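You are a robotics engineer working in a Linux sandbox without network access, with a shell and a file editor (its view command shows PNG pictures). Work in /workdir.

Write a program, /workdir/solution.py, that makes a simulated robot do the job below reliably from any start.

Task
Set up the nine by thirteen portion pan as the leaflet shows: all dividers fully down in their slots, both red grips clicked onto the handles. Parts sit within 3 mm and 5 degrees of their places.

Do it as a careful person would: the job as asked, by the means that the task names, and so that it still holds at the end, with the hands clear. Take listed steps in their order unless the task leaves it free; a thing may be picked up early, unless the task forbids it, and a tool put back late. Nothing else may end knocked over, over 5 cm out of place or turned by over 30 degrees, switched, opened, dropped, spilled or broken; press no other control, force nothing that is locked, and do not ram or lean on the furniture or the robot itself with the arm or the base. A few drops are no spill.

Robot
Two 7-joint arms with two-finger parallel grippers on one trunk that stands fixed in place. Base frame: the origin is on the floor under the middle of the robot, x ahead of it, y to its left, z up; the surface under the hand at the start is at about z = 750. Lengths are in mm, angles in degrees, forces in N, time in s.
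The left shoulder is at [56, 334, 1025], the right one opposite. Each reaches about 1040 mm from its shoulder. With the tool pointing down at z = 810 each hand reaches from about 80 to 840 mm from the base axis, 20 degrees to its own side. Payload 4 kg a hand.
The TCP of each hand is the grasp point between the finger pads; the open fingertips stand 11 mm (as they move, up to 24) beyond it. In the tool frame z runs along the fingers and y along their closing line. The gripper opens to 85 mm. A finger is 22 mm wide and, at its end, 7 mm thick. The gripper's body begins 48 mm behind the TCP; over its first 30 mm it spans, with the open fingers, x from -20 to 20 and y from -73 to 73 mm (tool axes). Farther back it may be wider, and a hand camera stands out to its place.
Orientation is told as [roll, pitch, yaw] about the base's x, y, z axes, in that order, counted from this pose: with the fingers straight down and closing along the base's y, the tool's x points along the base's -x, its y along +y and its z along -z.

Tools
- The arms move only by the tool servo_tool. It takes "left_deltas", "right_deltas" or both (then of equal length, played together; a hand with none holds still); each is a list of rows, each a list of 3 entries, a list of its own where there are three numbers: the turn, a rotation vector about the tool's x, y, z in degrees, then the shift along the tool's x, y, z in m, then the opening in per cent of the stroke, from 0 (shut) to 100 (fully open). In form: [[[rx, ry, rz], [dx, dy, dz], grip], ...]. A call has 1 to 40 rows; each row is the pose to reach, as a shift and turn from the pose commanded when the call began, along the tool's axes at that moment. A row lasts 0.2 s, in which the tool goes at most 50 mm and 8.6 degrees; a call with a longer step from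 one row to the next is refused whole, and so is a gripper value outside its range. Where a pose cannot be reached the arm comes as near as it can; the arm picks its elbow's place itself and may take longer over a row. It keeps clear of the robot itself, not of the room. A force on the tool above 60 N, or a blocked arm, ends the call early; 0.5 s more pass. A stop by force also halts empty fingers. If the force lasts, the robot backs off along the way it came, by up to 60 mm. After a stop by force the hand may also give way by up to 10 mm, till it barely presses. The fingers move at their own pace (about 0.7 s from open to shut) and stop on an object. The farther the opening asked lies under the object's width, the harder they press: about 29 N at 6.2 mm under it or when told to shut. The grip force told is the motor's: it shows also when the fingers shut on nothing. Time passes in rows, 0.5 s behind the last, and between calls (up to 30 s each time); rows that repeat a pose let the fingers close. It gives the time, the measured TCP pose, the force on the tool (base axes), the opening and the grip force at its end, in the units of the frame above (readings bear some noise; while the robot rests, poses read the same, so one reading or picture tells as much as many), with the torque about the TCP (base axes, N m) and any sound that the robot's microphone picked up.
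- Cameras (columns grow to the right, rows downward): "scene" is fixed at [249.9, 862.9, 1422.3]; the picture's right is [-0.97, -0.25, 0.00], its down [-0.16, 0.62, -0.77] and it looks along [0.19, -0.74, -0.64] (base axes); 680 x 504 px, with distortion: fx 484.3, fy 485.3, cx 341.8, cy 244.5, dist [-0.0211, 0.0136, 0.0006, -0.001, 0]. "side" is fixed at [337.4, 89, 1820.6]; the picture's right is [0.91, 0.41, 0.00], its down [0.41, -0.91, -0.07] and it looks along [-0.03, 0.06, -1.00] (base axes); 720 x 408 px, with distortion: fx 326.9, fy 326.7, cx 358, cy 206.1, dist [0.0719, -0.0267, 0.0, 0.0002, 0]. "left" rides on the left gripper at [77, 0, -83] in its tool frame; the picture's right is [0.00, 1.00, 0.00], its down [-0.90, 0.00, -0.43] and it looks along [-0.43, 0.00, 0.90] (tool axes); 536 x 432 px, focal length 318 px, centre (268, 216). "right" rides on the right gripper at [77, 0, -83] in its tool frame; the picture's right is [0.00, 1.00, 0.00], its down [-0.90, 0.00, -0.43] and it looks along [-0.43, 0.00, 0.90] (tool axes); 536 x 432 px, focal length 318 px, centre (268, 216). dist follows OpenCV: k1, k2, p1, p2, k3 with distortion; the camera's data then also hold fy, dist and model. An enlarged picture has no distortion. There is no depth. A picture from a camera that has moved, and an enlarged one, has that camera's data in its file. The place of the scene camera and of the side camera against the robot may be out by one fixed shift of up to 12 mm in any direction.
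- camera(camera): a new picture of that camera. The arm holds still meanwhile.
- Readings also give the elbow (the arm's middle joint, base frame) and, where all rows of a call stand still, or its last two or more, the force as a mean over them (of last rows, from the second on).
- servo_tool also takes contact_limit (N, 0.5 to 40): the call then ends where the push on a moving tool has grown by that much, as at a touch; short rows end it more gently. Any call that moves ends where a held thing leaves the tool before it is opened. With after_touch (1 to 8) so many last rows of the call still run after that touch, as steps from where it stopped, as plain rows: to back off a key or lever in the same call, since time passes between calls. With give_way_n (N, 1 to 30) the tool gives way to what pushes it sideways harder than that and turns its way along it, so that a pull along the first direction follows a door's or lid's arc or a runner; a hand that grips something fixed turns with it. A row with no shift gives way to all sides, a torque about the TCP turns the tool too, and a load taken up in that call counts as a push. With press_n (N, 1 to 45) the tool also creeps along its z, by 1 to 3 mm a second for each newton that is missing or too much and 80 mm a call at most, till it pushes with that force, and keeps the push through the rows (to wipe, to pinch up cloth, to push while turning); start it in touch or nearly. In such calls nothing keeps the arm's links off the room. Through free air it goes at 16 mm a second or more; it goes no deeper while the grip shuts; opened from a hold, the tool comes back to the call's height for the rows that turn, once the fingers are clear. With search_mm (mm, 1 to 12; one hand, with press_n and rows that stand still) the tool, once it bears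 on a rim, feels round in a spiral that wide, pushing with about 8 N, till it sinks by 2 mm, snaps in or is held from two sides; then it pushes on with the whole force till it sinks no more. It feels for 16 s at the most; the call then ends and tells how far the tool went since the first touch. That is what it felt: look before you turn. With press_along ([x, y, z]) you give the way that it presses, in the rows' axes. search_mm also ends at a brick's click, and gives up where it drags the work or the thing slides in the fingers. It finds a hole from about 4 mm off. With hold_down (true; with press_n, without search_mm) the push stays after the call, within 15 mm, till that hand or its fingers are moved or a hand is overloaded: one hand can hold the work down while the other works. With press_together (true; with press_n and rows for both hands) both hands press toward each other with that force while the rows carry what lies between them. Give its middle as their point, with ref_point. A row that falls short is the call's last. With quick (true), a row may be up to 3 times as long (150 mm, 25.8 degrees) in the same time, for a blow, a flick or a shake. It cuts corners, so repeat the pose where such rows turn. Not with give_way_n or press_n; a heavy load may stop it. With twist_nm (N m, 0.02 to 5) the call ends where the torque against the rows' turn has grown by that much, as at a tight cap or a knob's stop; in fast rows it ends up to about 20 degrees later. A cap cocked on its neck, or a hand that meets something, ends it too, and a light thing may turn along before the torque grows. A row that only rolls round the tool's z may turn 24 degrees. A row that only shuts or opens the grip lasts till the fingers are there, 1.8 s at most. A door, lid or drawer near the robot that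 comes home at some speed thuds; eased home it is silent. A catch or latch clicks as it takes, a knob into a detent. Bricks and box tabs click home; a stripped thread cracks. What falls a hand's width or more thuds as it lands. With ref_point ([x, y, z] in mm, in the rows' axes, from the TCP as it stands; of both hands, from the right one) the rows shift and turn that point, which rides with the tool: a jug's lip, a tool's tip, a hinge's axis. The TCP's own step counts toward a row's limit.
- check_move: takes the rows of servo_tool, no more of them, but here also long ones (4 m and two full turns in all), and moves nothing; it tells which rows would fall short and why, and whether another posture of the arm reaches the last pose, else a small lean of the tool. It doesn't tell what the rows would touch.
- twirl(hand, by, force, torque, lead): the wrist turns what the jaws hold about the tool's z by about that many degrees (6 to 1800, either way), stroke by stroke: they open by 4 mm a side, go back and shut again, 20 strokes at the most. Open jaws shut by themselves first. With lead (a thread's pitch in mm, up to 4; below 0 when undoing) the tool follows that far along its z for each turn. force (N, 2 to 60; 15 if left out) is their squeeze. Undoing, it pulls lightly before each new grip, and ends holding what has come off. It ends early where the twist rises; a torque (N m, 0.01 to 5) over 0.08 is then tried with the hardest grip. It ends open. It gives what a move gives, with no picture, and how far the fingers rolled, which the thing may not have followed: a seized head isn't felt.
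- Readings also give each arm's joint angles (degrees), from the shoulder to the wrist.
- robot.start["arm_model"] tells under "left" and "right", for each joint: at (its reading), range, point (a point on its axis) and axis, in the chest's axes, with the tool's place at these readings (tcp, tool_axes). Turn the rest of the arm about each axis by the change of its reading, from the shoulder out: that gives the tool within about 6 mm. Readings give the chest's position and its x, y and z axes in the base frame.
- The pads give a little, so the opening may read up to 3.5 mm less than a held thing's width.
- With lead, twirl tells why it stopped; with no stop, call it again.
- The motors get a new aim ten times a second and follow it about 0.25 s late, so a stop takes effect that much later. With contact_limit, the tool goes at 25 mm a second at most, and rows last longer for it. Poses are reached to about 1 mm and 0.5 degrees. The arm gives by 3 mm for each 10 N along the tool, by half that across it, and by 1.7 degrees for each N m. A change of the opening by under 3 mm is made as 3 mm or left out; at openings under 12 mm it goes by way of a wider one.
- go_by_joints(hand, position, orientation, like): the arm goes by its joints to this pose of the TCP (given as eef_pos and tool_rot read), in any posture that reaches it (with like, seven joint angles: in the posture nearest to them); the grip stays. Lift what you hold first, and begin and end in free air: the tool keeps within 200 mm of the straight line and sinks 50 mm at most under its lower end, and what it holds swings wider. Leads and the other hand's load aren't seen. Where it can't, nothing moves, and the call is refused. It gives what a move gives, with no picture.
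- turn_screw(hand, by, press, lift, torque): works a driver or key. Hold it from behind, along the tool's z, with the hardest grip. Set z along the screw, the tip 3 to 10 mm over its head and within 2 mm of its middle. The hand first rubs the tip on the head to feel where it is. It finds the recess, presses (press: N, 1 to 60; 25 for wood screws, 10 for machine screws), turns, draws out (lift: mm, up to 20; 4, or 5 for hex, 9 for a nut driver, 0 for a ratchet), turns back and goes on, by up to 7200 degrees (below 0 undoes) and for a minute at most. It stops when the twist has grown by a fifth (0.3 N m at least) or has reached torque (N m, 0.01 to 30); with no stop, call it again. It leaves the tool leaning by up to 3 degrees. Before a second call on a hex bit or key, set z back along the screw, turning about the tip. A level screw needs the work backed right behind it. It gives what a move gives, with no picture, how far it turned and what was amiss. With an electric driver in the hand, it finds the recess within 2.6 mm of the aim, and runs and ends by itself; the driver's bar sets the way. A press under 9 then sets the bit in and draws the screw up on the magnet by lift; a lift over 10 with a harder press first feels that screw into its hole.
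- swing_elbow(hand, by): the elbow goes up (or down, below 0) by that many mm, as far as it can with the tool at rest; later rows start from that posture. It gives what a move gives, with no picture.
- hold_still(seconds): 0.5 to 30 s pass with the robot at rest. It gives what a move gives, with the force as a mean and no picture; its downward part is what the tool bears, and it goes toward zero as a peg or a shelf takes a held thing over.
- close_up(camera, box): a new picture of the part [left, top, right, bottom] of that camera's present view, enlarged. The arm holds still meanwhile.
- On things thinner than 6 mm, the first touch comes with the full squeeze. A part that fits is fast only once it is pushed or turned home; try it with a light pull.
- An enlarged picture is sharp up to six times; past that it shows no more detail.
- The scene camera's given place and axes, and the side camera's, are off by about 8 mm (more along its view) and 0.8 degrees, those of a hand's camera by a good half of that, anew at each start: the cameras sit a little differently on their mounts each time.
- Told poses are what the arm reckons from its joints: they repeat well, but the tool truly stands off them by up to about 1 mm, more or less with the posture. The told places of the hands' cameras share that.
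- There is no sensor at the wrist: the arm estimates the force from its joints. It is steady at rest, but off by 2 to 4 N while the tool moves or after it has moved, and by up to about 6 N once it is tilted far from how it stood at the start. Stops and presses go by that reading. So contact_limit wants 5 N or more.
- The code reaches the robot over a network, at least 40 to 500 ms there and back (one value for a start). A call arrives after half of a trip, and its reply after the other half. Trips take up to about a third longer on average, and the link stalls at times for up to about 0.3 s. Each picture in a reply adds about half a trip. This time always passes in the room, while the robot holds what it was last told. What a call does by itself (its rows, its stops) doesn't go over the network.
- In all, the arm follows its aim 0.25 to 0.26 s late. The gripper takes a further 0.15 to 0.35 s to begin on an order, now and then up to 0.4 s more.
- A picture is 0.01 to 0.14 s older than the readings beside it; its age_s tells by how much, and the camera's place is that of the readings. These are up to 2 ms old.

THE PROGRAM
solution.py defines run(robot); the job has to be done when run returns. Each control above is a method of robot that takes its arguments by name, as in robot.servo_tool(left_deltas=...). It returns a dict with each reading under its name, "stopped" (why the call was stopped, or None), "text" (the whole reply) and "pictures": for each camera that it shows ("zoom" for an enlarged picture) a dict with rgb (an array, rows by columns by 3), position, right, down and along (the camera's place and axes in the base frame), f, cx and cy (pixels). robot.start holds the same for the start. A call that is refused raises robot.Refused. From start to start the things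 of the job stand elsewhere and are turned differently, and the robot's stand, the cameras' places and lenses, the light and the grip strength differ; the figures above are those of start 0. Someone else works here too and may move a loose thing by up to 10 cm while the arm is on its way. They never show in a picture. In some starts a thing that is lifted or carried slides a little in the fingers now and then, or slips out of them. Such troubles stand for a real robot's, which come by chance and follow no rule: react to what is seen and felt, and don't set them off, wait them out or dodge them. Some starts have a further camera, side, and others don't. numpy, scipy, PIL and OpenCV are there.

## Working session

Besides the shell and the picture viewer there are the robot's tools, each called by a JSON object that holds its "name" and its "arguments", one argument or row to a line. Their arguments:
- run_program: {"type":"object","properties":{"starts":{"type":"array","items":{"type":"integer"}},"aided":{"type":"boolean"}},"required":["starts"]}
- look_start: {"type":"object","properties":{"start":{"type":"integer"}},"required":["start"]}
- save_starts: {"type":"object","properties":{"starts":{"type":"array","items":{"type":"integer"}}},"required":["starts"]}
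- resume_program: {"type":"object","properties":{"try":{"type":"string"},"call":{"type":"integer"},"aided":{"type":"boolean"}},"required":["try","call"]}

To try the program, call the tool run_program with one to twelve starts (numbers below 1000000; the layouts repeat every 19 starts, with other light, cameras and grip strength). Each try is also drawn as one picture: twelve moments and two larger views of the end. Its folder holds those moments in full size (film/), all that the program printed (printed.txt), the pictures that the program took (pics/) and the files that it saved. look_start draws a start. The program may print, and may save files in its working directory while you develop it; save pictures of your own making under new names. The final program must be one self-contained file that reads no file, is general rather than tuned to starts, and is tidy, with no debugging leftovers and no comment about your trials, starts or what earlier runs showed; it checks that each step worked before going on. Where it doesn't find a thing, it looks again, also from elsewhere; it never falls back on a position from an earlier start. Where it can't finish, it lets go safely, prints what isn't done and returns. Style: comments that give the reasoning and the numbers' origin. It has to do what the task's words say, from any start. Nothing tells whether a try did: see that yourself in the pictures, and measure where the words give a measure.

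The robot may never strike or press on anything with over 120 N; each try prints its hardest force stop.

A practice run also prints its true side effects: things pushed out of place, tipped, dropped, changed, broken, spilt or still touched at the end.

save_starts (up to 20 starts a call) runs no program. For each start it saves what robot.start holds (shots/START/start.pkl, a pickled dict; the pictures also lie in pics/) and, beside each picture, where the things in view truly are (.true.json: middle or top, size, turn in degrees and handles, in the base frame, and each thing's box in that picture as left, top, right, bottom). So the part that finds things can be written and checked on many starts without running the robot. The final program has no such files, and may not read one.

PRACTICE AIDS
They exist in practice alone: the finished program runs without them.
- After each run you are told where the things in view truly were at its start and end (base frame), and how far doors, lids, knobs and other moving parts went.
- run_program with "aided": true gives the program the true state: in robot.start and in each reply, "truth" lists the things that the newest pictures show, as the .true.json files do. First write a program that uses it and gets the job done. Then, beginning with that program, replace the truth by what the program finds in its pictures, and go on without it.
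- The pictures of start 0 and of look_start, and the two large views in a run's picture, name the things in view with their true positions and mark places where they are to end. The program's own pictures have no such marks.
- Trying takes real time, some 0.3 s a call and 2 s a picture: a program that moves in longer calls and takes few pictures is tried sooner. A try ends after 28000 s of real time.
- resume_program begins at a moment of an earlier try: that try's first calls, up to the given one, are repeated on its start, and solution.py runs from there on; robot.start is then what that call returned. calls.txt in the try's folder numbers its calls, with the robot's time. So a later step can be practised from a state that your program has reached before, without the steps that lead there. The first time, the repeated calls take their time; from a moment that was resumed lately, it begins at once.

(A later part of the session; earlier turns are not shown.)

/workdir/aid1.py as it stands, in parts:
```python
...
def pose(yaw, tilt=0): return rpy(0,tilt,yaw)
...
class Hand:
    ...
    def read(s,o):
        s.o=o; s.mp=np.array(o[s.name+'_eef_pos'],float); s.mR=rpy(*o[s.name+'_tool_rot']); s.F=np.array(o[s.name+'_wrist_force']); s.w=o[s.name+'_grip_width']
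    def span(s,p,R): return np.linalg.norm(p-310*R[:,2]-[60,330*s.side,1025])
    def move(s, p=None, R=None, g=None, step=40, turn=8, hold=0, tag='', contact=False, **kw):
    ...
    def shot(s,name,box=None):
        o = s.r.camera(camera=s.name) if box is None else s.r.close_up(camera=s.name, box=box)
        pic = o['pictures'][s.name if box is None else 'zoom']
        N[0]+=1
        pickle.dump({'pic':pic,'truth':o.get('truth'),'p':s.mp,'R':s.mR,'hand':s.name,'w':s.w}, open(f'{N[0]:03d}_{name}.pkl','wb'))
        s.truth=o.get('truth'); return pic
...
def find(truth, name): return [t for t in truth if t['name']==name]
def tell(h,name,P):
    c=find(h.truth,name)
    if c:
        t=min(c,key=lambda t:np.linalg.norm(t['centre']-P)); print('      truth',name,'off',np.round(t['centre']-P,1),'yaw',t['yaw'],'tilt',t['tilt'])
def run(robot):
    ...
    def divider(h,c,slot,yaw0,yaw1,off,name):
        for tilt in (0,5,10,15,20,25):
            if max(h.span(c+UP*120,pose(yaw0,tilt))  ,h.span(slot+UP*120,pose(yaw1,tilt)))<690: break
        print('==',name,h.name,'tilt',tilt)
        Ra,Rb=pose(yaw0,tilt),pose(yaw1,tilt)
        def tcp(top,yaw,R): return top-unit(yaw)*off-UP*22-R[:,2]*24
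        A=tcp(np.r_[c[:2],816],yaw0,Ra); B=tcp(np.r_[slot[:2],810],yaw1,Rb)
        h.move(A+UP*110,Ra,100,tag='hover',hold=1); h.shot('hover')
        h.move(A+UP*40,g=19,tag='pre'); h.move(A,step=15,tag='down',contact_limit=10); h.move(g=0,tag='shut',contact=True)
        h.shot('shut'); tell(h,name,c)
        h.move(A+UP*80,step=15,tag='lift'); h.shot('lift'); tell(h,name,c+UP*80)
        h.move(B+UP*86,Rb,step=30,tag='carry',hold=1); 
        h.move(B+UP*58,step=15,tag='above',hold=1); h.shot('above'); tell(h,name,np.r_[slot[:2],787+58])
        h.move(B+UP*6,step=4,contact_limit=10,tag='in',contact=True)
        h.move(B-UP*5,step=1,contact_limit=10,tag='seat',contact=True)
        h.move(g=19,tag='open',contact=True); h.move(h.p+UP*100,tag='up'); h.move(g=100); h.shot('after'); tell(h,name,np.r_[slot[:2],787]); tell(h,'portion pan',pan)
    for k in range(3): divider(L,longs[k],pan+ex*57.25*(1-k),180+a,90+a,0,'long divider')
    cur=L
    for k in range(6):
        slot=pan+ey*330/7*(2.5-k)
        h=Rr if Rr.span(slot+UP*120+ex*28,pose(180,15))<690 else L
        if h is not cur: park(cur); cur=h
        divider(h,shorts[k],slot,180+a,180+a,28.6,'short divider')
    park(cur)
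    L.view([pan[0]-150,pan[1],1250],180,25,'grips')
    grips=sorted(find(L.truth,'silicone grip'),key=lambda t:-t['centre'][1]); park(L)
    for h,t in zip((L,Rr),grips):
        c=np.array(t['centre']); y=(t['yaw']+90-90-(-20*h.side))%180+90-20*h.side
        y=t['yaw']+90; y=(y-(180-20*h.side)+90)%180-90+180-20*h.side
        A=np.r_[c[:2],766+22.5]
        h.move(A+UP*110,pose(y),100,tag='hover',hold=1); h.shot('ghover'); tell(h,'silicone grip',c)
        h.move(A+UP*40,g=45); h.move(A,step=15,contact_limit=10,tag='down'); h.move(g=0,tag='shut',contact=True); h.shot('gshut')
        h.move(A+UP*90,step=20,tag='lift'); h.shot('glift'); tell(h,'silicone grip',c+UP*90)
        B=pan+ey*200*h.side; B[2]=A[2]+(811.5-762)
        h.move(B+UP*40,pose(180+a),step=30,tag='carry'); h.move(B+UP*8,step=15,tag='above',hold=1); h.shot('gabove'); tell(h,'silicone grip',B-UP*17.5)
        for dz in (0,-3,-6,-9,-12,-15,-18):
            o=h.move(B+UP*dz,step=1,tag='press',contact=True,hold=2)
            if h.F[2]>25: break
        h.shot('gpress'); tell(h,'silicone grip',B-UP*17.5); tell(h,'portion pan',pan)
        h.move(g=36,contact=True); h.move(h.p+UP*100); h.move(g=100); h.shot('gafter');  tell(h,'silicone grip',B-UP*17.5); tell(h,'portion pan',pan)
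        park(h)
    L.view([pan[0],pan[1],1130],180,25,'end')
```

{"name": "run_program", "arguments": {
  "starts": [0],
  "aided": true
}}

```text
start 0: the program ran to its end; ended at 362 s after 234 calls; force stops 0; side effects: none; picture: runs/004_start0/film.png
truly, at the start (base frame, mm): portion pan middle [448.0, 162.0, 789.0], turned -89.0 degrees; long divider middle [392.0, 495.0, 793.0], turned 1.0 degrees; long divider middle [393.0, 455.0, 793.0], turned 1.0 degrees; long divider middle [393.0, 415.0, 793.0], turned 1.0 degrees; short divider middle [345.0, -89.0, 793.0], turned 1.0 degrees; short divider middle [345.0, -119.0, 793.0], turned 1.0 degrees; short divider middle [346.0, -149.0, 793.0], turned 1.0 degrees; short divider middle [346.0, -179.0, 793.0], turned 1.0 degrees; short divider middle [347.0, -209.0, 793.0], turned 1.0 degrees; short divider middle [347.0, -239.0, 793.0], turned 1.0 degrees; silicone grip middle [260.0, 293.0, 771.0], turned -131.0 degrees; silicone grip middle [250.0, 74.0, 771.0], turned -130.0 degrees; short divider holder middle [346.0, -164.0, 773.0], turned -89.0 degrees; long divider holder middle [393.0, 455.0, 773.0], turned -89.0 degrees; pan leaflet middle [741.0, 198.0, 883.0], turned -99.0 degrees; beech pastry board middle [398.0, 140.0, 756.0], turned -89.0 degrees
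truly, at the end (base frame, mm): portion pan middle [448.0, 162.0, 789.0], turned -89.0 degrees; long divider middle [391.0, 161.0, 789.0], turned -89.0 degrees; long divider middle [449.0, 162.0, 789.0], turned -89.0 degrees; long divider middle [506.0, 163.0, 789.0], turned -89.0 degrees; short divider middle [446.0, 280.0, 789.0], turned 1.0 degrees; short divider middle [448.0, 233.0, 789.0], turned 1.0 degrees; short divider middle [448.0, 185.0, 789.0], turned 1.0 degrees; short divider middle [449.0, 138.0, 789.0], turned 1.0 degrees; short divider middle [450.0, 91.0, 789.0], turned 1.0 degrees; short divider middle [451.0, 45.0, 789.0], turned 1.0 degrees; silicone grip middle [260.0, 293.0, 771.0], turned -131.0 degrees; silicone grip middle [452.0, -37.0, 812.0], turned -89.0 degrees; beech pastry board middle [399.0, 140.0, 756.0], turned -89.0 degrees; plastic measure middle [460.0, -584.0, 753.0], turned 178.0 degrees; plastic measure middle [640.0, -560.0, 752.0], turned 10.0 degrees; pan leaflet middle [741.0, 198.0, 883.0], turned -99.0 degrees
14  105   15   37 -118]  
 334.5 r lift       [250.   74.  878.5] e [0.2 0.  0.2] [-0.2  0.1 -0.2] F [-1.1 -2.8 -1.1] w 19.2 29.4 q [  54   31  -16  100   11   51 -114]  
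      truth silicone grip off [0. 0. 0.] yaw -130.0 tilt 0
 336.9 r carry      [451.8 -38.  878. ] e [-0.4  0.3 -0.7] [-0.2  0.2  0.1] F [-0.9 -0.6 -1.4] w 19.2 28.4 q [ 20  37 -26  91  19  56 -52]  
 338.3 r above      [451.8 -38.  846. ] e [-0.1 -0.4  0. ] [-0.2  0.1 -0.1] F [-1.3 -1.1 -0.2] w 20.1 28.9 q [ 20  40 -26  93  21  52 -54]  
      truth silicone grip off [ 0.2 -0.   8.5] yaw -89.0 tilt 0
 341.2 r press      [451.8 -38.  838. ] e [ 0.3 -0.1  0.4] [-0.2  0.1 -0.1] F [-0.8 -1.1 -0.5] w 20.1 28.9 q [ 20  41 -26  94  22  51 -54]  
 342.8 r press      [451.8 -38.  835. ] e [-0.1  0.4  0.4] [-0.2  0.2 -0.1] F [-1.2 -1.7 -0.2] w 20.1 29.5 q [ 21  41 -26  94  22  50 -54]  
 344.5 r press      [451.8 -38.  832. ] e [0.2 0.4 0.6] [-0.2  0.1 -0.1] F [-1.2 -0.9  0.4] w 20.1 29.2 q [ 21  41 -26  94  22  50 -54]  
 346.1 r press      [451.8 -38.  829. ] e [0.1 0.4 0.8] [-0.2  0.1 -0.1] F [-0.3 -1.2  2.8] w 20.1 28.6 q [ 21  41 -25  94  22  50 -54]  
 347.8 r press      [451.8 -38.  826. ] e [0.3 0.6 3.6] [-0.2 -0.  -0.1] F [-1.5 -2.2  9. ] w 20.1 28.7 q [ 21  41 -25  94  22  50 -54]  
 349.4 r press      [451.8 -38.  823. ] e [0.4 0.6 6.6] [-0.1 -0.1 -0.1] F [-1.5 -1.2 12.2] w 20.1 28.8 q [ 21  41 -25  94  22  49 -54]  
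 351.1 r press      [451.8 -38.  820. ] e [0.2 0.7 8.8] [-0.2 -0.1 -0.1] F [-2.7 -1.7 15.4] w 20.1 28.9 q [ 21  41 -25  94  22  49 -54]  ['heard: snap']
      truth silicone grip off [ 0.2  1.  -8.5] yaw -89.0 tilt 0
      truth portion pan off [0. 0. 0.] yaw -89.0 tilt 0
 352.9 r            [451.8 -38.  820. ] e [0.2 0.6 8.8] [-0.3 -0.1 -0.1] F [-0.8 -1.  -0.4] w 31.3 0.0 q [ 21  41 -25  94  22  49 -54]  
 354.1 r            [451.8 -38.  920. ] e [-0.4 -0.1  0.4] [-0.2 -0.1  0. ] F [ 0.4 -2.   0.1] w 31.3 0.0 q [ 20  34 -28  88  17  62 -50]  
 355.8 r            [451.8 -38.  920. ] e [ 0.1 -0.1  0.2] [-0.2 -0.  -0.1] F [ 0.3 -2.   0.6] w 85.2 0.0 q [ 20  34 -28  88  17  62 -50]  
      truth silicone grip off [ 0.2  1.  -8.5] yaw -89.0 tilt 0
      truth portion pan off [0. 0. 0.] yaw -89.0 tilt 0
 359.2 r park       [ 430. -470. 1050.] e [-0.3  0.   1.6] [0.1 0.1 0.2] F [ 1.1 -1.5 -0.6] w 85.2 0.0 q [-38  14 -22  91   5  77  16]  
 361.7 l end        [ 413.3  162.  1022.2] e [-0.6 -0.2  0.6] [ 0.3 -0.   0. ] F [-1.3 -0.1 -0.3] w 84.8 0.0 q [-40  12 -87 116  39  52 -66]
```

```bash
cd /workdir/runs/004_start0; cut -c1-220 printed.txt | sed 's/  */ /g' | awk 'NR<=40 || (NR>=78 && NR<=97)'; grep -n "RESYNC\|heard" printed.txt | cut -c1-250| sed 's/  */ /g'; tail -48 printed.txt | head -20 | sed 's/  */ /g' | cut -c1-250
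```

```text
yaw 1.0961199132640187
 3.0 r [ 450. -400. 1080.] e [-0.3 0.1 0.3] [ 0.1 0.1 -0.1] F [ 0.6 0.5 -1.1] w 85.2 0.0 q [-17 12 -8 87 2 82 98] 
 6.0 r park [ 430. -470. 1050.] e [-0.7 -0.1 -0.4] [-0.1 0.1 -0.2] F [ 0.3 -3.7 -1.1] w 85.2 0.1 q [-16 12 7 92 -1 76 22] 
 9.1 l [ 450. 400. 1080.] e [-0.1 -0.2 0.7] [0. 0. 0.1] F [-0.9 -1.3 0.4] w 85.2 0.0 q [-51 20 -57 86 16 84 84] 
 12.1 l park [ 430. 470. 1050.] e [-0.4 0.2 0.7] [0.1 0.1 0.1] F [ 0. -1.1 1. ] w 85.2 0.0 q [-47 15 -34 91 9 77 12] 
 16.2 r cal [ 413.3 112. 1022.2] e [-0.6 0.5 -0.2] [-0.2 0.1 -0.1] F [ 0. -1.3 -0.1] w 85.2 0.0 q [ 53 29 -17 79 34 67 -79] 
 17.6 r cal [436.6 102. 964.9] e [ 0.3 -0.8 0.3] [ 0.2 0.3 -0.1] F [ 0.3 -0.6 -0.6] w 85.2 0.0 q [ 41 37 -21 73 22 68 -66] 
 19.8 r cal [ 393.5 117.5 1022.2] e [ 0.2 0.1 -0.1] [ 0. -0.1 -0. ] F [-0.4 -2.9 -0.7] w 85.2 0.0 q [ 32 23 -34 92 27 46 -31] 
 22.0 r cal [ 418. 127.3 1002.2] e [ 0.9 -0.2 0.3] [0.1 0.2 0.2] F [ 0. -2.2 0.6] w 85.2 0.1 q [ 10 39 -58 83 22 53 25] 
 25.5 r rack [ 311.3 -164. 1022.2] e [-0.4 0.4 0.2] [ 0.1 0.2 -0.1] F [-0.2 -2.6 -0.8] w 85.2 0.2 q [ -6 -16 -44 125 6 47 -43] 
 28.9 r park [ 430. -470. 1050.] e [-0.2 0.9 -0.1] [ 0. 0.2 -0.3] F [-1. -2.1 0. ] w 85.2 0.0 q [-18 12 4 92 -1 76 21] 
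 31.9 l over [ 505.3 80. 1192.2] e [0.2 0.2 0.2] [ 0. 0.2 -0.2] F [-1.2 0.1 1.1] w 85.2 0.1 q [ 5 18 -49 70 32 82 -50] 
 34.1 l cal [ 413.3 212. 1022.2] e [0.1 0.7 0.1] [-0.1 0.1 -0.1] F [-0.2 -1.2 1.5] w 85.2 0.1 q [-18 -4 -42 120 11 41 -31] 
 35.6 l cal [436.6 222. 964.9] e [ 0.2 -0.3 0.1] [0.1 0.1 0.1] F [-1.4 -1.1 -0.6] w 85.2 0.1 q [-15 14 -41 111 18 50 -34] 
 38.3 l cal [ 393.5 206.5 1022.2] e [ 0. -0. 0.2] [ 0.1 0. -0.1] F [ 0.3 -1.1 -0.4] w 85.2 0.0 q [-39 -6 -42 121 -28 48 59] 
 40.5 l cal [ 418. 196.7 1002.2] e [ 0.6 -0.4 -0.2] [ 0.1 -0.1 -0.1] F [-1.7 -0.4 0.2] w 85.2 0.2 q [-34 16 -43 107 -16 59 91] 
 44.0 l rack [ 358. 455. 1022.2] e [-0.4 0.2 0.4] [-0.1 -0.1 -0. ] F [-1.7 -2.4 0.5] w 85.2 0.0 q [-66 -11 -23 125 -28 49 59] 
 45.8 l park [ 430. 470. 1050.] e [ 1.1 -0.1 0.1] [0.2 0. 0.2] F [-1.6 -1.5 0.1] w 85.2 0.0 q [-50 16 -39 90 10 77 10] 
== long divider left tilt 0
 47.4 l hover [393. 415. 928.] e [ 0. -0.3 -0.1] [ 0.2 -0.1 0.1] F [ 0. -1.2 0.1] w 85.2 0.1 q [-44 17 -37 114 13 52 -1] 
 49.1 l pre [393. 415. 858.] e [ 0.1 -0.7 0.4] [-0.1 0.2 0.2] F [-1. -1. -0.1] w 16.3 0.0 q [-39 25 -32 120 20 40 -8] 
 51.4 l down [393. 415. 818.] e [ 0.3 -0.2 -0.1] [-0.1 0.2 0.2] F [-0.8 -0.5 1.2] w 16.3 0.1 q [-35 30 -27 123 25 33 -12] 
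 52.6 l shut [393. 415. 818.] e [ 0.3 -0.3 0.1] [-0.1 0.2 0.1] F [-0.9 -0.5 1.4] w 2.0 23.0 q [-35 30 -27 123 25 33 -12] 
 truth long divider off [0. 0. 0.] yaw 1.0 tilt 0
 54.7 l lift [393. 415. 898.] e [-0.1 -0.9 0.4] [0. 0. 0.1] F [ 0.2 -1.5 -1.4] w 2.0 23.1 q [-42 20 -36 117 16 47 -4] 
 truth long divider off [ 0. -1. 0.] yaw 1.0 tilt 0
 58.2 l carry [505.2 163.1 898. ] e [-0. -0.2 0. ] [-0.2 0.2 0.1] F [-0.5 -0.6 -0.9] w 2.0 22.8 q [-11 42 -53 92 36 64 37] 
 59.5 l above [505.2 163.1 870. ] e [ 0.1 -0.2 0.2] [-0.1 0.2 0.2] F [-0.6 -0.7 -0.3] w 2.0 23.5 q [-10 44 -51 94 38 61 36] 
 truth long divider off [-0.2 -0.1 0. ] yaw -89.0 tilt 0
 62.9 l in [505.2 163.1 818. ] e [0.1 0. 0.1] [-0.1 0.2 0.1] F [-0.4 -0.8 -0.4] w 2.0 23.1 q [ -8 49 -48 97 43 55 32] 
 65.5 l seat RESYNC [505.2 163.1 807. ] e [-0. 0. 7.1] [0.1 0.2 0.2] F [-1.5 -1.3 1.5] w 2.0 23.0 q [ -8 49 -48 97 43 54 32] stopped in row 10 (left hand): the force on the tool changed by as much as was asked
 66.8 l open [505.2 163.1 814.1] e [0. 0. 0.] [0. 0. 0.] F [-1.2 -1.2 0.8] w 16.0 0.2 q [ -8 49 -48 97 43 54 32] 
 68.0 l up [505.2 163.1 914.1] e [-0.2 -0.2 0.1] [ 0. -0.2 -0. ] F [-0.8 -0.8 0. ] w 16.0 0.0 q [-11 41 -53 91 35 66 38] 
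 69.6 l [505.2 163.1 914.1] e [-0.3 -0.1 0.4] [ 0. -0.1 -0.1] F [-0.3 -1.4 0.7] w 85.2 0.0 q [-11 41 -53 91 35 66 39] 
 truth long divider off [-0.2 -0.1 2. ] yaw -89.0 tilt 0
 truth portion pan off [0. 0. 0.] yaw -89.0 tilt 0
== long divider left tilt 0
 73.1 l hover [393. 455. 928.] e [ 0.6 0.5 -0.9] [-0.3 -0.5 -0.3] F [-0.4 -2.1 0.5] w 85.2 0.1 q [-50 19 -37 112 14 53 6] 
 74.8 l pre [393. 455. 858.] e [ 0.7 0.2 -0.7] [-0.3 -0.2 -0.1] F [-0.2 -1.8 -0.3] w 16.3 0.1 q [-45 26 -32 118 20 40 -1] 
 77.1 l down [393. 455. 818.] e [ 0.9 0.6 -1.3] [-0.3 -0.2 -0.2] F [ 0. -1.3 0.8] w 16.3 0.0 q [-41 31 -27 121 25 33 -4] 
 truth short divider off [0. 0. 0.] yaw 1.0 tilt 0
 130.8 l lift [373.6 -88.5 898. ] e [ 0.8 -0.2 -0.3] [ 0. -0.1 0. ] F [-1.3 -0.8 -1.5] w 2.0 23.0 q [ 37 40 -27 82 19 62 -69] 
 truth short divider off [0. 0. 0.] yaw 1.0 tilt 0
 134.4 l carry [474.3 280.4 898. ] e [-0.4 0.3 0.2] [ 0.4 0.1 -0.1] F [-2. -2.3 -0.3] w 2.0 22.7 q [-13 28 -28 104 17 52 -24] 
 135.6 l above [474.3 280.4 870. ] e [-0. -0.2 0.3] [ 0.4 0. -0.1] F [-0.8 -1.3 0.4] w 2.0 22.4 q [-13 30 -28 106 19 48 -26] 
 truth short divider off [-0.7 0.2 1. ] yaw 1.0 tilt 0
 139.1 l in [474.3 280.4 818. ] e [-0. 0.4 0.5] [ 0.4 0. -0.1] F [ 0. -1.1 0.8] w 2.0 23.1 q [-10 36 -25 109 23 40 -29] 
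 142.0 l seat RESYNC [474.3 280.4 807. ] e [-0. 0.4 6.4] [ 0.4 0. -0.1] F [-0.7 -1.3 1.4] w 2.0 22.4 q [-10 36 -24 110 23 39 -30] stopped in row 11 (left hand): the force on the tool changed by as much as was as
 143.2 l open [474.3 280.8 813.4] e [-0.1 0. 0. ] [0. 0. 0.] F [-0.7 -1.4 0.9] w 16.0 0.1 q [-10 36 -24 110 23 39 -30] 
 144.4 l up [474.3 280.8 913.4] e [-0.4 0.3 -0.1] [ 0. -0.2 0. ] F [-0.9 -2.3 0.2] w 16.0 0.1 q [-14 26 -29 103 16 55 -23] 
 146.3 l [474.3 280.8 913.4] e [-0.3 0.2 -0.3] [ 0. -0.1 0. ] F [-1. -2.2 0.3] w 85.2 0.0 q [-14 26 -29 103 16 55 -23] 
 truth short divider off [-0.7 0.2 2. ] yaw 1.0 tilt 0
 truth portion pan off [0. 0. 0.] yaw -89.0 tilt 0
 149.1 l park [ 430. 470. 1050.] e [-0.9 0.1 -1.4] [-0.3 -0.2 0.3] F [-1.2 -1.1 1.1] w 84.8 0.0 q [-44 14 -29 91 7 76 14] 
== short divider right tilt 10
 152.7 r hover [ 369.4 -118.5 927.6] e [0.9 0.6 0.1] [-0.2 0.2 -0.2] F [-0.6 -1.3 1.5] w 85.2 0.1 q [ 26 14 -16 117 15 44 -50] 
 154.4 r pre [ 369.4 -118.5 857.6] e [0.3 0.6 0.7] [ 0.1 0.5 -0.4] F [-1.5 -1.6 0. ] w 16.3 0.1 q [ 29 22 -12 123 21 30 -58] 
 156.8 r down [ 369.4 -118.5 817.6] e [ 0.4 0.3 -0.1] [ 0.1 0.5 -0.4] F [-0.6 -1.7 -1.7] w 16.3 0.1 q [ 33 27 -8 126 25 22 -62] 
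 158.3 r shut [ 369.4 -118.5 817.6] e [0.4 0.4 0.2] [ 0.2 0. -0.3] F [-0.1 -1.3 -0.7] w 2.0 22.7 q [ 34 27 -7 126 26 21 -63] 
 truth short divider off [0. 0. 0.] yaw 1.0 tilt 0
31: 65.5 l seat RESYNC [505.2 163.1 807. ] e [-0. 0. 7.1] [0.1 0.2 0.2] F [-1.5 -1.3 1.5] w 2.0 23.0 q [ -8 49 -48 97 43 54 32] stopped in row 10 (left hand): the force on the tool changed by as much as was asked; the commanded pose now li
49: 91.5 l seat RESYNC [448. 162. 807.] e [0.3 0.2 5.5] [-0.2 -0.2 0. ] F [-0.7 -0.6 1.9] w 2.0 22.8 q [ -8 44 -48 108 44 48 25] stopped in row 11 (left hand): the force on the tool changed by as much as was asked; the commanded pose now lies 
67: 116.2 l seat RESYNC [390.8 160.9 807. ] e [0. 0.1 7.4] [-0.1 -0. -0.3] F [-1.2 -1.2 2.3] w 2.0 23.1 q [ -6 39 -48 118 44 42 20] stopped in row 8 (left hand): the force on the tool changed by as much as was asked; the commanded pose now lie
85: 142.0 l seat RESYNC [474.3 280.4 807. ] e [-0. 0.4 6.4] [ 0.4 0. -0.1] F [-0.7 -1.3 1.4] w 2.0 22.4 q [-10 36 -24 110 23 39 -30] stopped in row 11 (left hand): the force on the tool changed by as much as was asked; the commanded pose now
104: 171.6 r seat RESYNC [471.1 233.2 806.6] e [1.2 0.3 7.5] [ 0.2 0. -0.3] F [-3.7 -0.7 2. ] w 2.0 23.5 q [ 54 62 -11 48 19 66 -65] stopped in row 11 (right hand): the force on the tool changed by as much as was asked; the commanded pose now 
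122: 197.5 r seat RESYNC [476.1 186.1 807. ] e [ 1.3 -0. 8.4] [-0. 0.1 0.1] F [-1.3 -1.2 0.7] w 2.0 22.9 q [ 47 62 -12 48 12 71 -55] stopped in row 11 (right hand): the force on the tool changed by as much as was asked; the commanded pose n
140: 223.5 r seat RESYNC [477. 139. 807.] e [0.1 0.1 8. ] [-0.1 -0. 0. ] F [-0.8 -1.9 -0.8] w 2.0 23.2 q [ 43 56 -12 61 11 64 -54] stopped in row 11 (right hand): the force on the tool changed by as much as was asked; the commanded pose now lie
158: 249.1 r seat RESYNC [477.9 91.8 807. ] e [0.1 0.1 7.2] [-0.1 0.1 0. ] F [0.1 0.8 0.4] w 2.0 22.6 q [ 40 52 -10 70 10 59 -50] stopped in row 11 (right hand): the force on the tool changed by as much as was asked; the commanded pose now lie
176: 275.5 r seat RESYNC [478.8 44.7 807. ] e [-0.3 0.3 6.7] [ 0.2 0. -0.1] F [-0.9 0.4 -0.7] w 2.0 22.6 q [ 37 48 -9 79 8 54 -47] stopped in row 11 (right hand): the force on the tool changed by as much as was asked; the commanded pose n
188: 300.0 l down RESYNC [260. 293. 788.5] e [ 2.7 -1.7 38.3] [-0.3 0.1 0.5] F [-1.9 -1.5 -0.4] w 38.8 0.0 q [-45 47 -86 145 64 54 -50] 
224: 351.1 r press [451.8 -38. 820. ] e [0.2 0.7 8.8] [-0.2 -0.1 -0.1] F [-2.7 -1.7 15.4] w 20.1 28.9 q [ 21 41 -25 94 22 49 -54] ['heard: snap']
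 truth silicone grip off [0. 0. 0.] yaw -131.0 tilt 0
 299.1 l [260. 293. 828.5] e [ 2.3 -1.5 -0.1] [-0.3 0.1 0.6] F [-1.8 -1.5 -0.5] w 39.3 0.0 q [-45 46 -86 145 64 53 -49] 
 300.0 l down RESYNC [260. 293. 788.5] e [ 2.7 -1.7 38.3] [-0.3 0.1 0.5] F [-1.9 -1.5 -0.4] w 38.8 0.0 q [-45 47 -86 145 64 54 -50] 
 301.4 l shut [262.7 291.3 826.8] e [0. 0. 0.1] [0. 0. 0.] F [-1.8 -1.5 -0.4] w 0.0 22.6 q [-45 47 -86 145 64 54 -50] 
 302.9 l lift [260. 293. 878.5] e [0.1 0.5 0.2] [-0.1 -0.1 0.1] F [-0.9 -3.1 -1.4] w 0.0 23.4 q [ -55 44 -100 140 50 61 -39] 
 truth silicone grip off [ 0. 0. -90.] yaw -131.0 tilt 0
 305.4 l carry [444.2 362. 878. ] e [ 0.5 -0.9 -0.3] [ 0.3 0.1 -0.2] F [-1.3 -1.7 0.4] w 0.0 22.6 q [-50 49 -77 111 53 67 -49] 
 306.9 l above [444.2 362. 846. ] e [ 0.1 -0.9 0.1] [ 0.2 0. -0.2] F [-1. -1.2 0.2] w 0.0 22.9 q [-49 51 -73 113 57 63 -51] 
 truth silicone grip off [-184.2 -69. -49.5] yaw -131.0 tilt 0
 309.7 l press [444.2 362. 838. ] e [ 0.5 -0.8 0.9] [ 0.2 0. -0.2] F [-0.6 -1.7 1.1] w 0.0 22.8 q [-48 52 -73 113 58 63 -52] 
 311.4 l press [444.2 362. 835. ] e [ 0.9 -0.6 1.5] [ 0.3 0. -0.2] F [-1.3 -1.3 4.2] w 0.0 22.7 q [-48 52 -73 114 59 63 -52] 
 313.0 l press [444.2 362. 832. ] e [ 0.9 -0.7 4.5] [ 0.4 0. -0.2] F [-2.9 -1.1 11.3] w 0.0 18.7 q [-48 52 -72 114 59 63 -52] 
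 314.6 l press [444.2 362. 829. ] e [ 0.9 -0.7 7.5] [ 0.5 0. -0.2] F [-4.1 -0.8 18.3] w 0.0 18.4 q [-48 52 -72 114 59 63 -53] 
 316.3 l press [444.2 362. 826. ] e [ 0.9 -0.8 10.5] [ 0.6 -0.1 -0.2] F [-5.5 -0.5 25.4] w 0.0 19.5 q [-48 52 -72 114 59 63 -53] 
 truth silicone grip off [-184.2 -69. -49.5] yaw -131.0 tilt 0
 truth portion pan off [0. 0. 0.] yaw -89.0 tilt 0
 318.3 l [444.2 362. 826. ] e [ 0.8 -0.6 10.5] [ 0.6 0. -0.2] F [-0.5 -1.8 1.1] w 30.8 0.1 q [-48 52 -72 114 59 63 -53] 
 319.5 l [444.2 362. 926. ] e [-0.2 -0.6 1.1] [ 0.1 -0.3 -0.2] F [-0.9 -1.3 -0.4] w 30.8 0.0 q [-53 45 -82 107 48 73 -45] 
 321.4 l [444.2 362. 926. ] e [-0.1 -0.7 0.8] [ 0.1 -0.2 -0.2] F [-0.9 -1.7 -0.5] w 84.8 0.2 q [-53 45 -82 107 48 73 -45] 
 truth silicone grip off [-184.2 -69. -49.5] yaw -131.0 tilt 0
```

View /workdir/runs/004_start0/film.png

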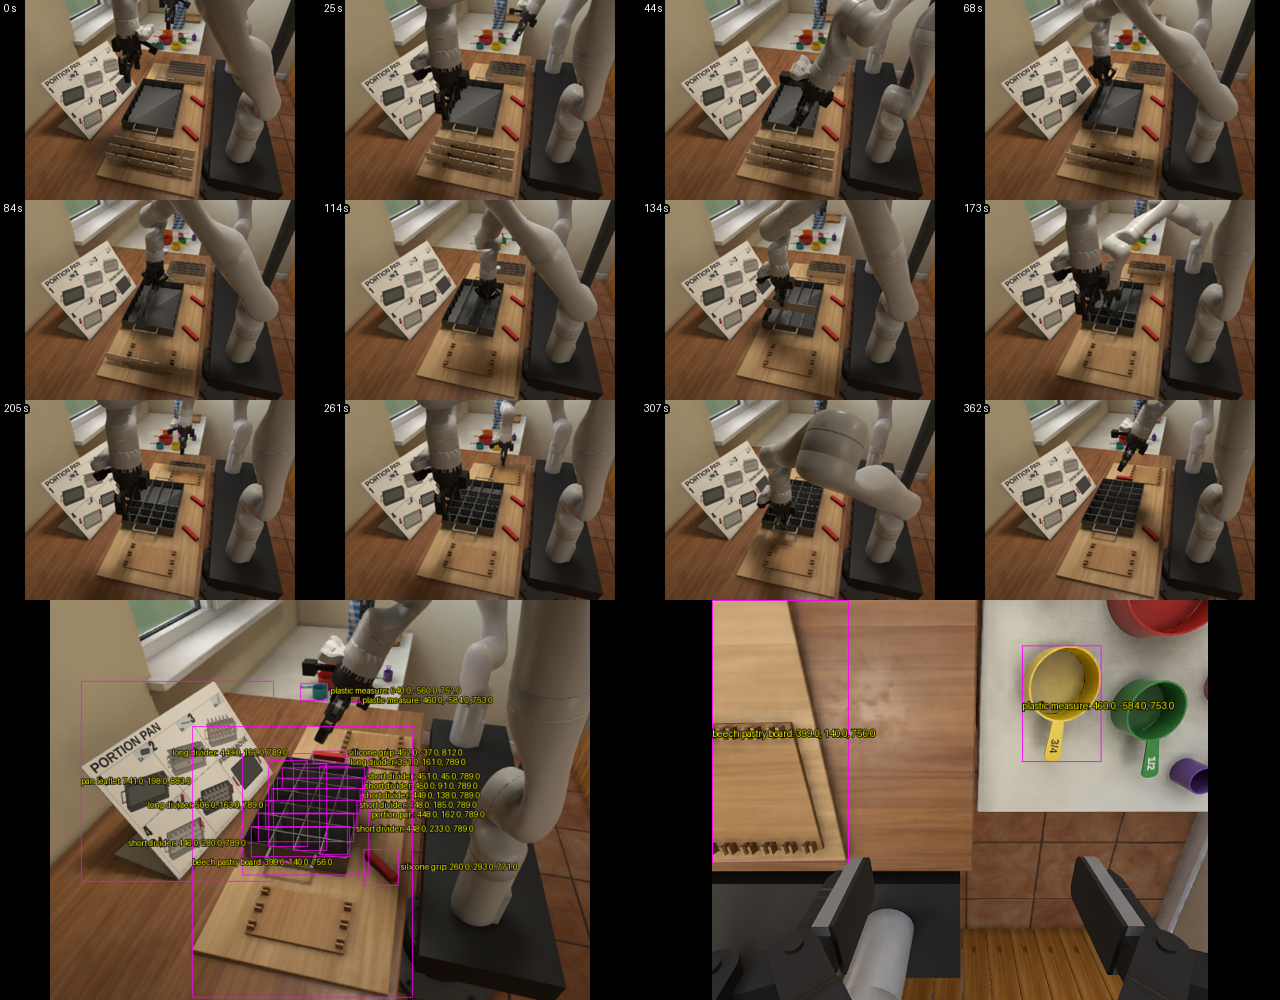

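```bash
cd /workdir; python3 - <<'EOF'
s=open('aid1.py').read()
s=s.replace("N=[0]\n","N=[0]\nimport builtins\ndef print(*a):\n    with open('log.txt','a') as f: builtins.print(*a,file=f)\n")
s=s.replace("""        h.move(A+UP*110,Ra,100,tag='hover',hold=1); h.shot('hover')
""","""        h.move(A+UP*110,Ra,100,tag='hover',hold=1); h.shot('hover'); tell(h,name,c)
""")
s=s.replace("if max(h.span(c+UP*120,pose(yaw0,tilt))  ,h.span(slot+UP*120,pose(yaw1,tilt)))<690: break","if max(h.span(c+UP*120,pose(yaw0,tilt))  ,h.span(slot+UP*120,pose(yaw1,tilt)))<700: break")
s=s.replace("h=Rr if Rr.span(slot+UP*120+ex*28,pose(180,15))<690 else L","h=Rr if Rr.span(slot+UP*120+ex*28,pose(180,20))<700 else L")
s=s.replace("[:2],810]","[:2],812]").replace("787+58","789+58").replace("slot[:2],787]","slot[:2],789]")
s=s.replace("    for h,t in zip((L,Rr),grips):","""    if min(h.span(np.array(t['centre'])+UP*17,pose(0)) for h,t in zip((L,Rr),grips))<265: grips=grips[::-1]
    for h,t in zip((L,Rr),grips):""")
s=s.replace("for dz in (0,-3,-6,-9,-12,-15,-18):","for dz in (-6,-9,-14,-17,-20,-23):").replace("if h.F[2]>25: break","if h.F[2]>25 or 'heard' in o['text']: break")
s=s.replace("""h.shot('ghover'); tell(h,'silicone grip',c)
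""","""h.shot('ghover'); tell(h,'silicone grip',c)
        t=min(find(h.truth,'silicone grip') or [t],key=lambda t:np.linalg.norm(t['centre']-c))
        c=np.array(t['centre']); y=t['yaw']+90; y=(y-(180-20*h.side)+90)%180-90+180-20*h.side; A=np.r_[c[:2],766+22.5]
""").replace("h.move(A+UP*40,g=45)","h.move(A+UP*40,pose(y),g=45)")
open('aid1.py','w').write(s)
EOF
cp aid1.py solution.py
```

```text
(no output)
```

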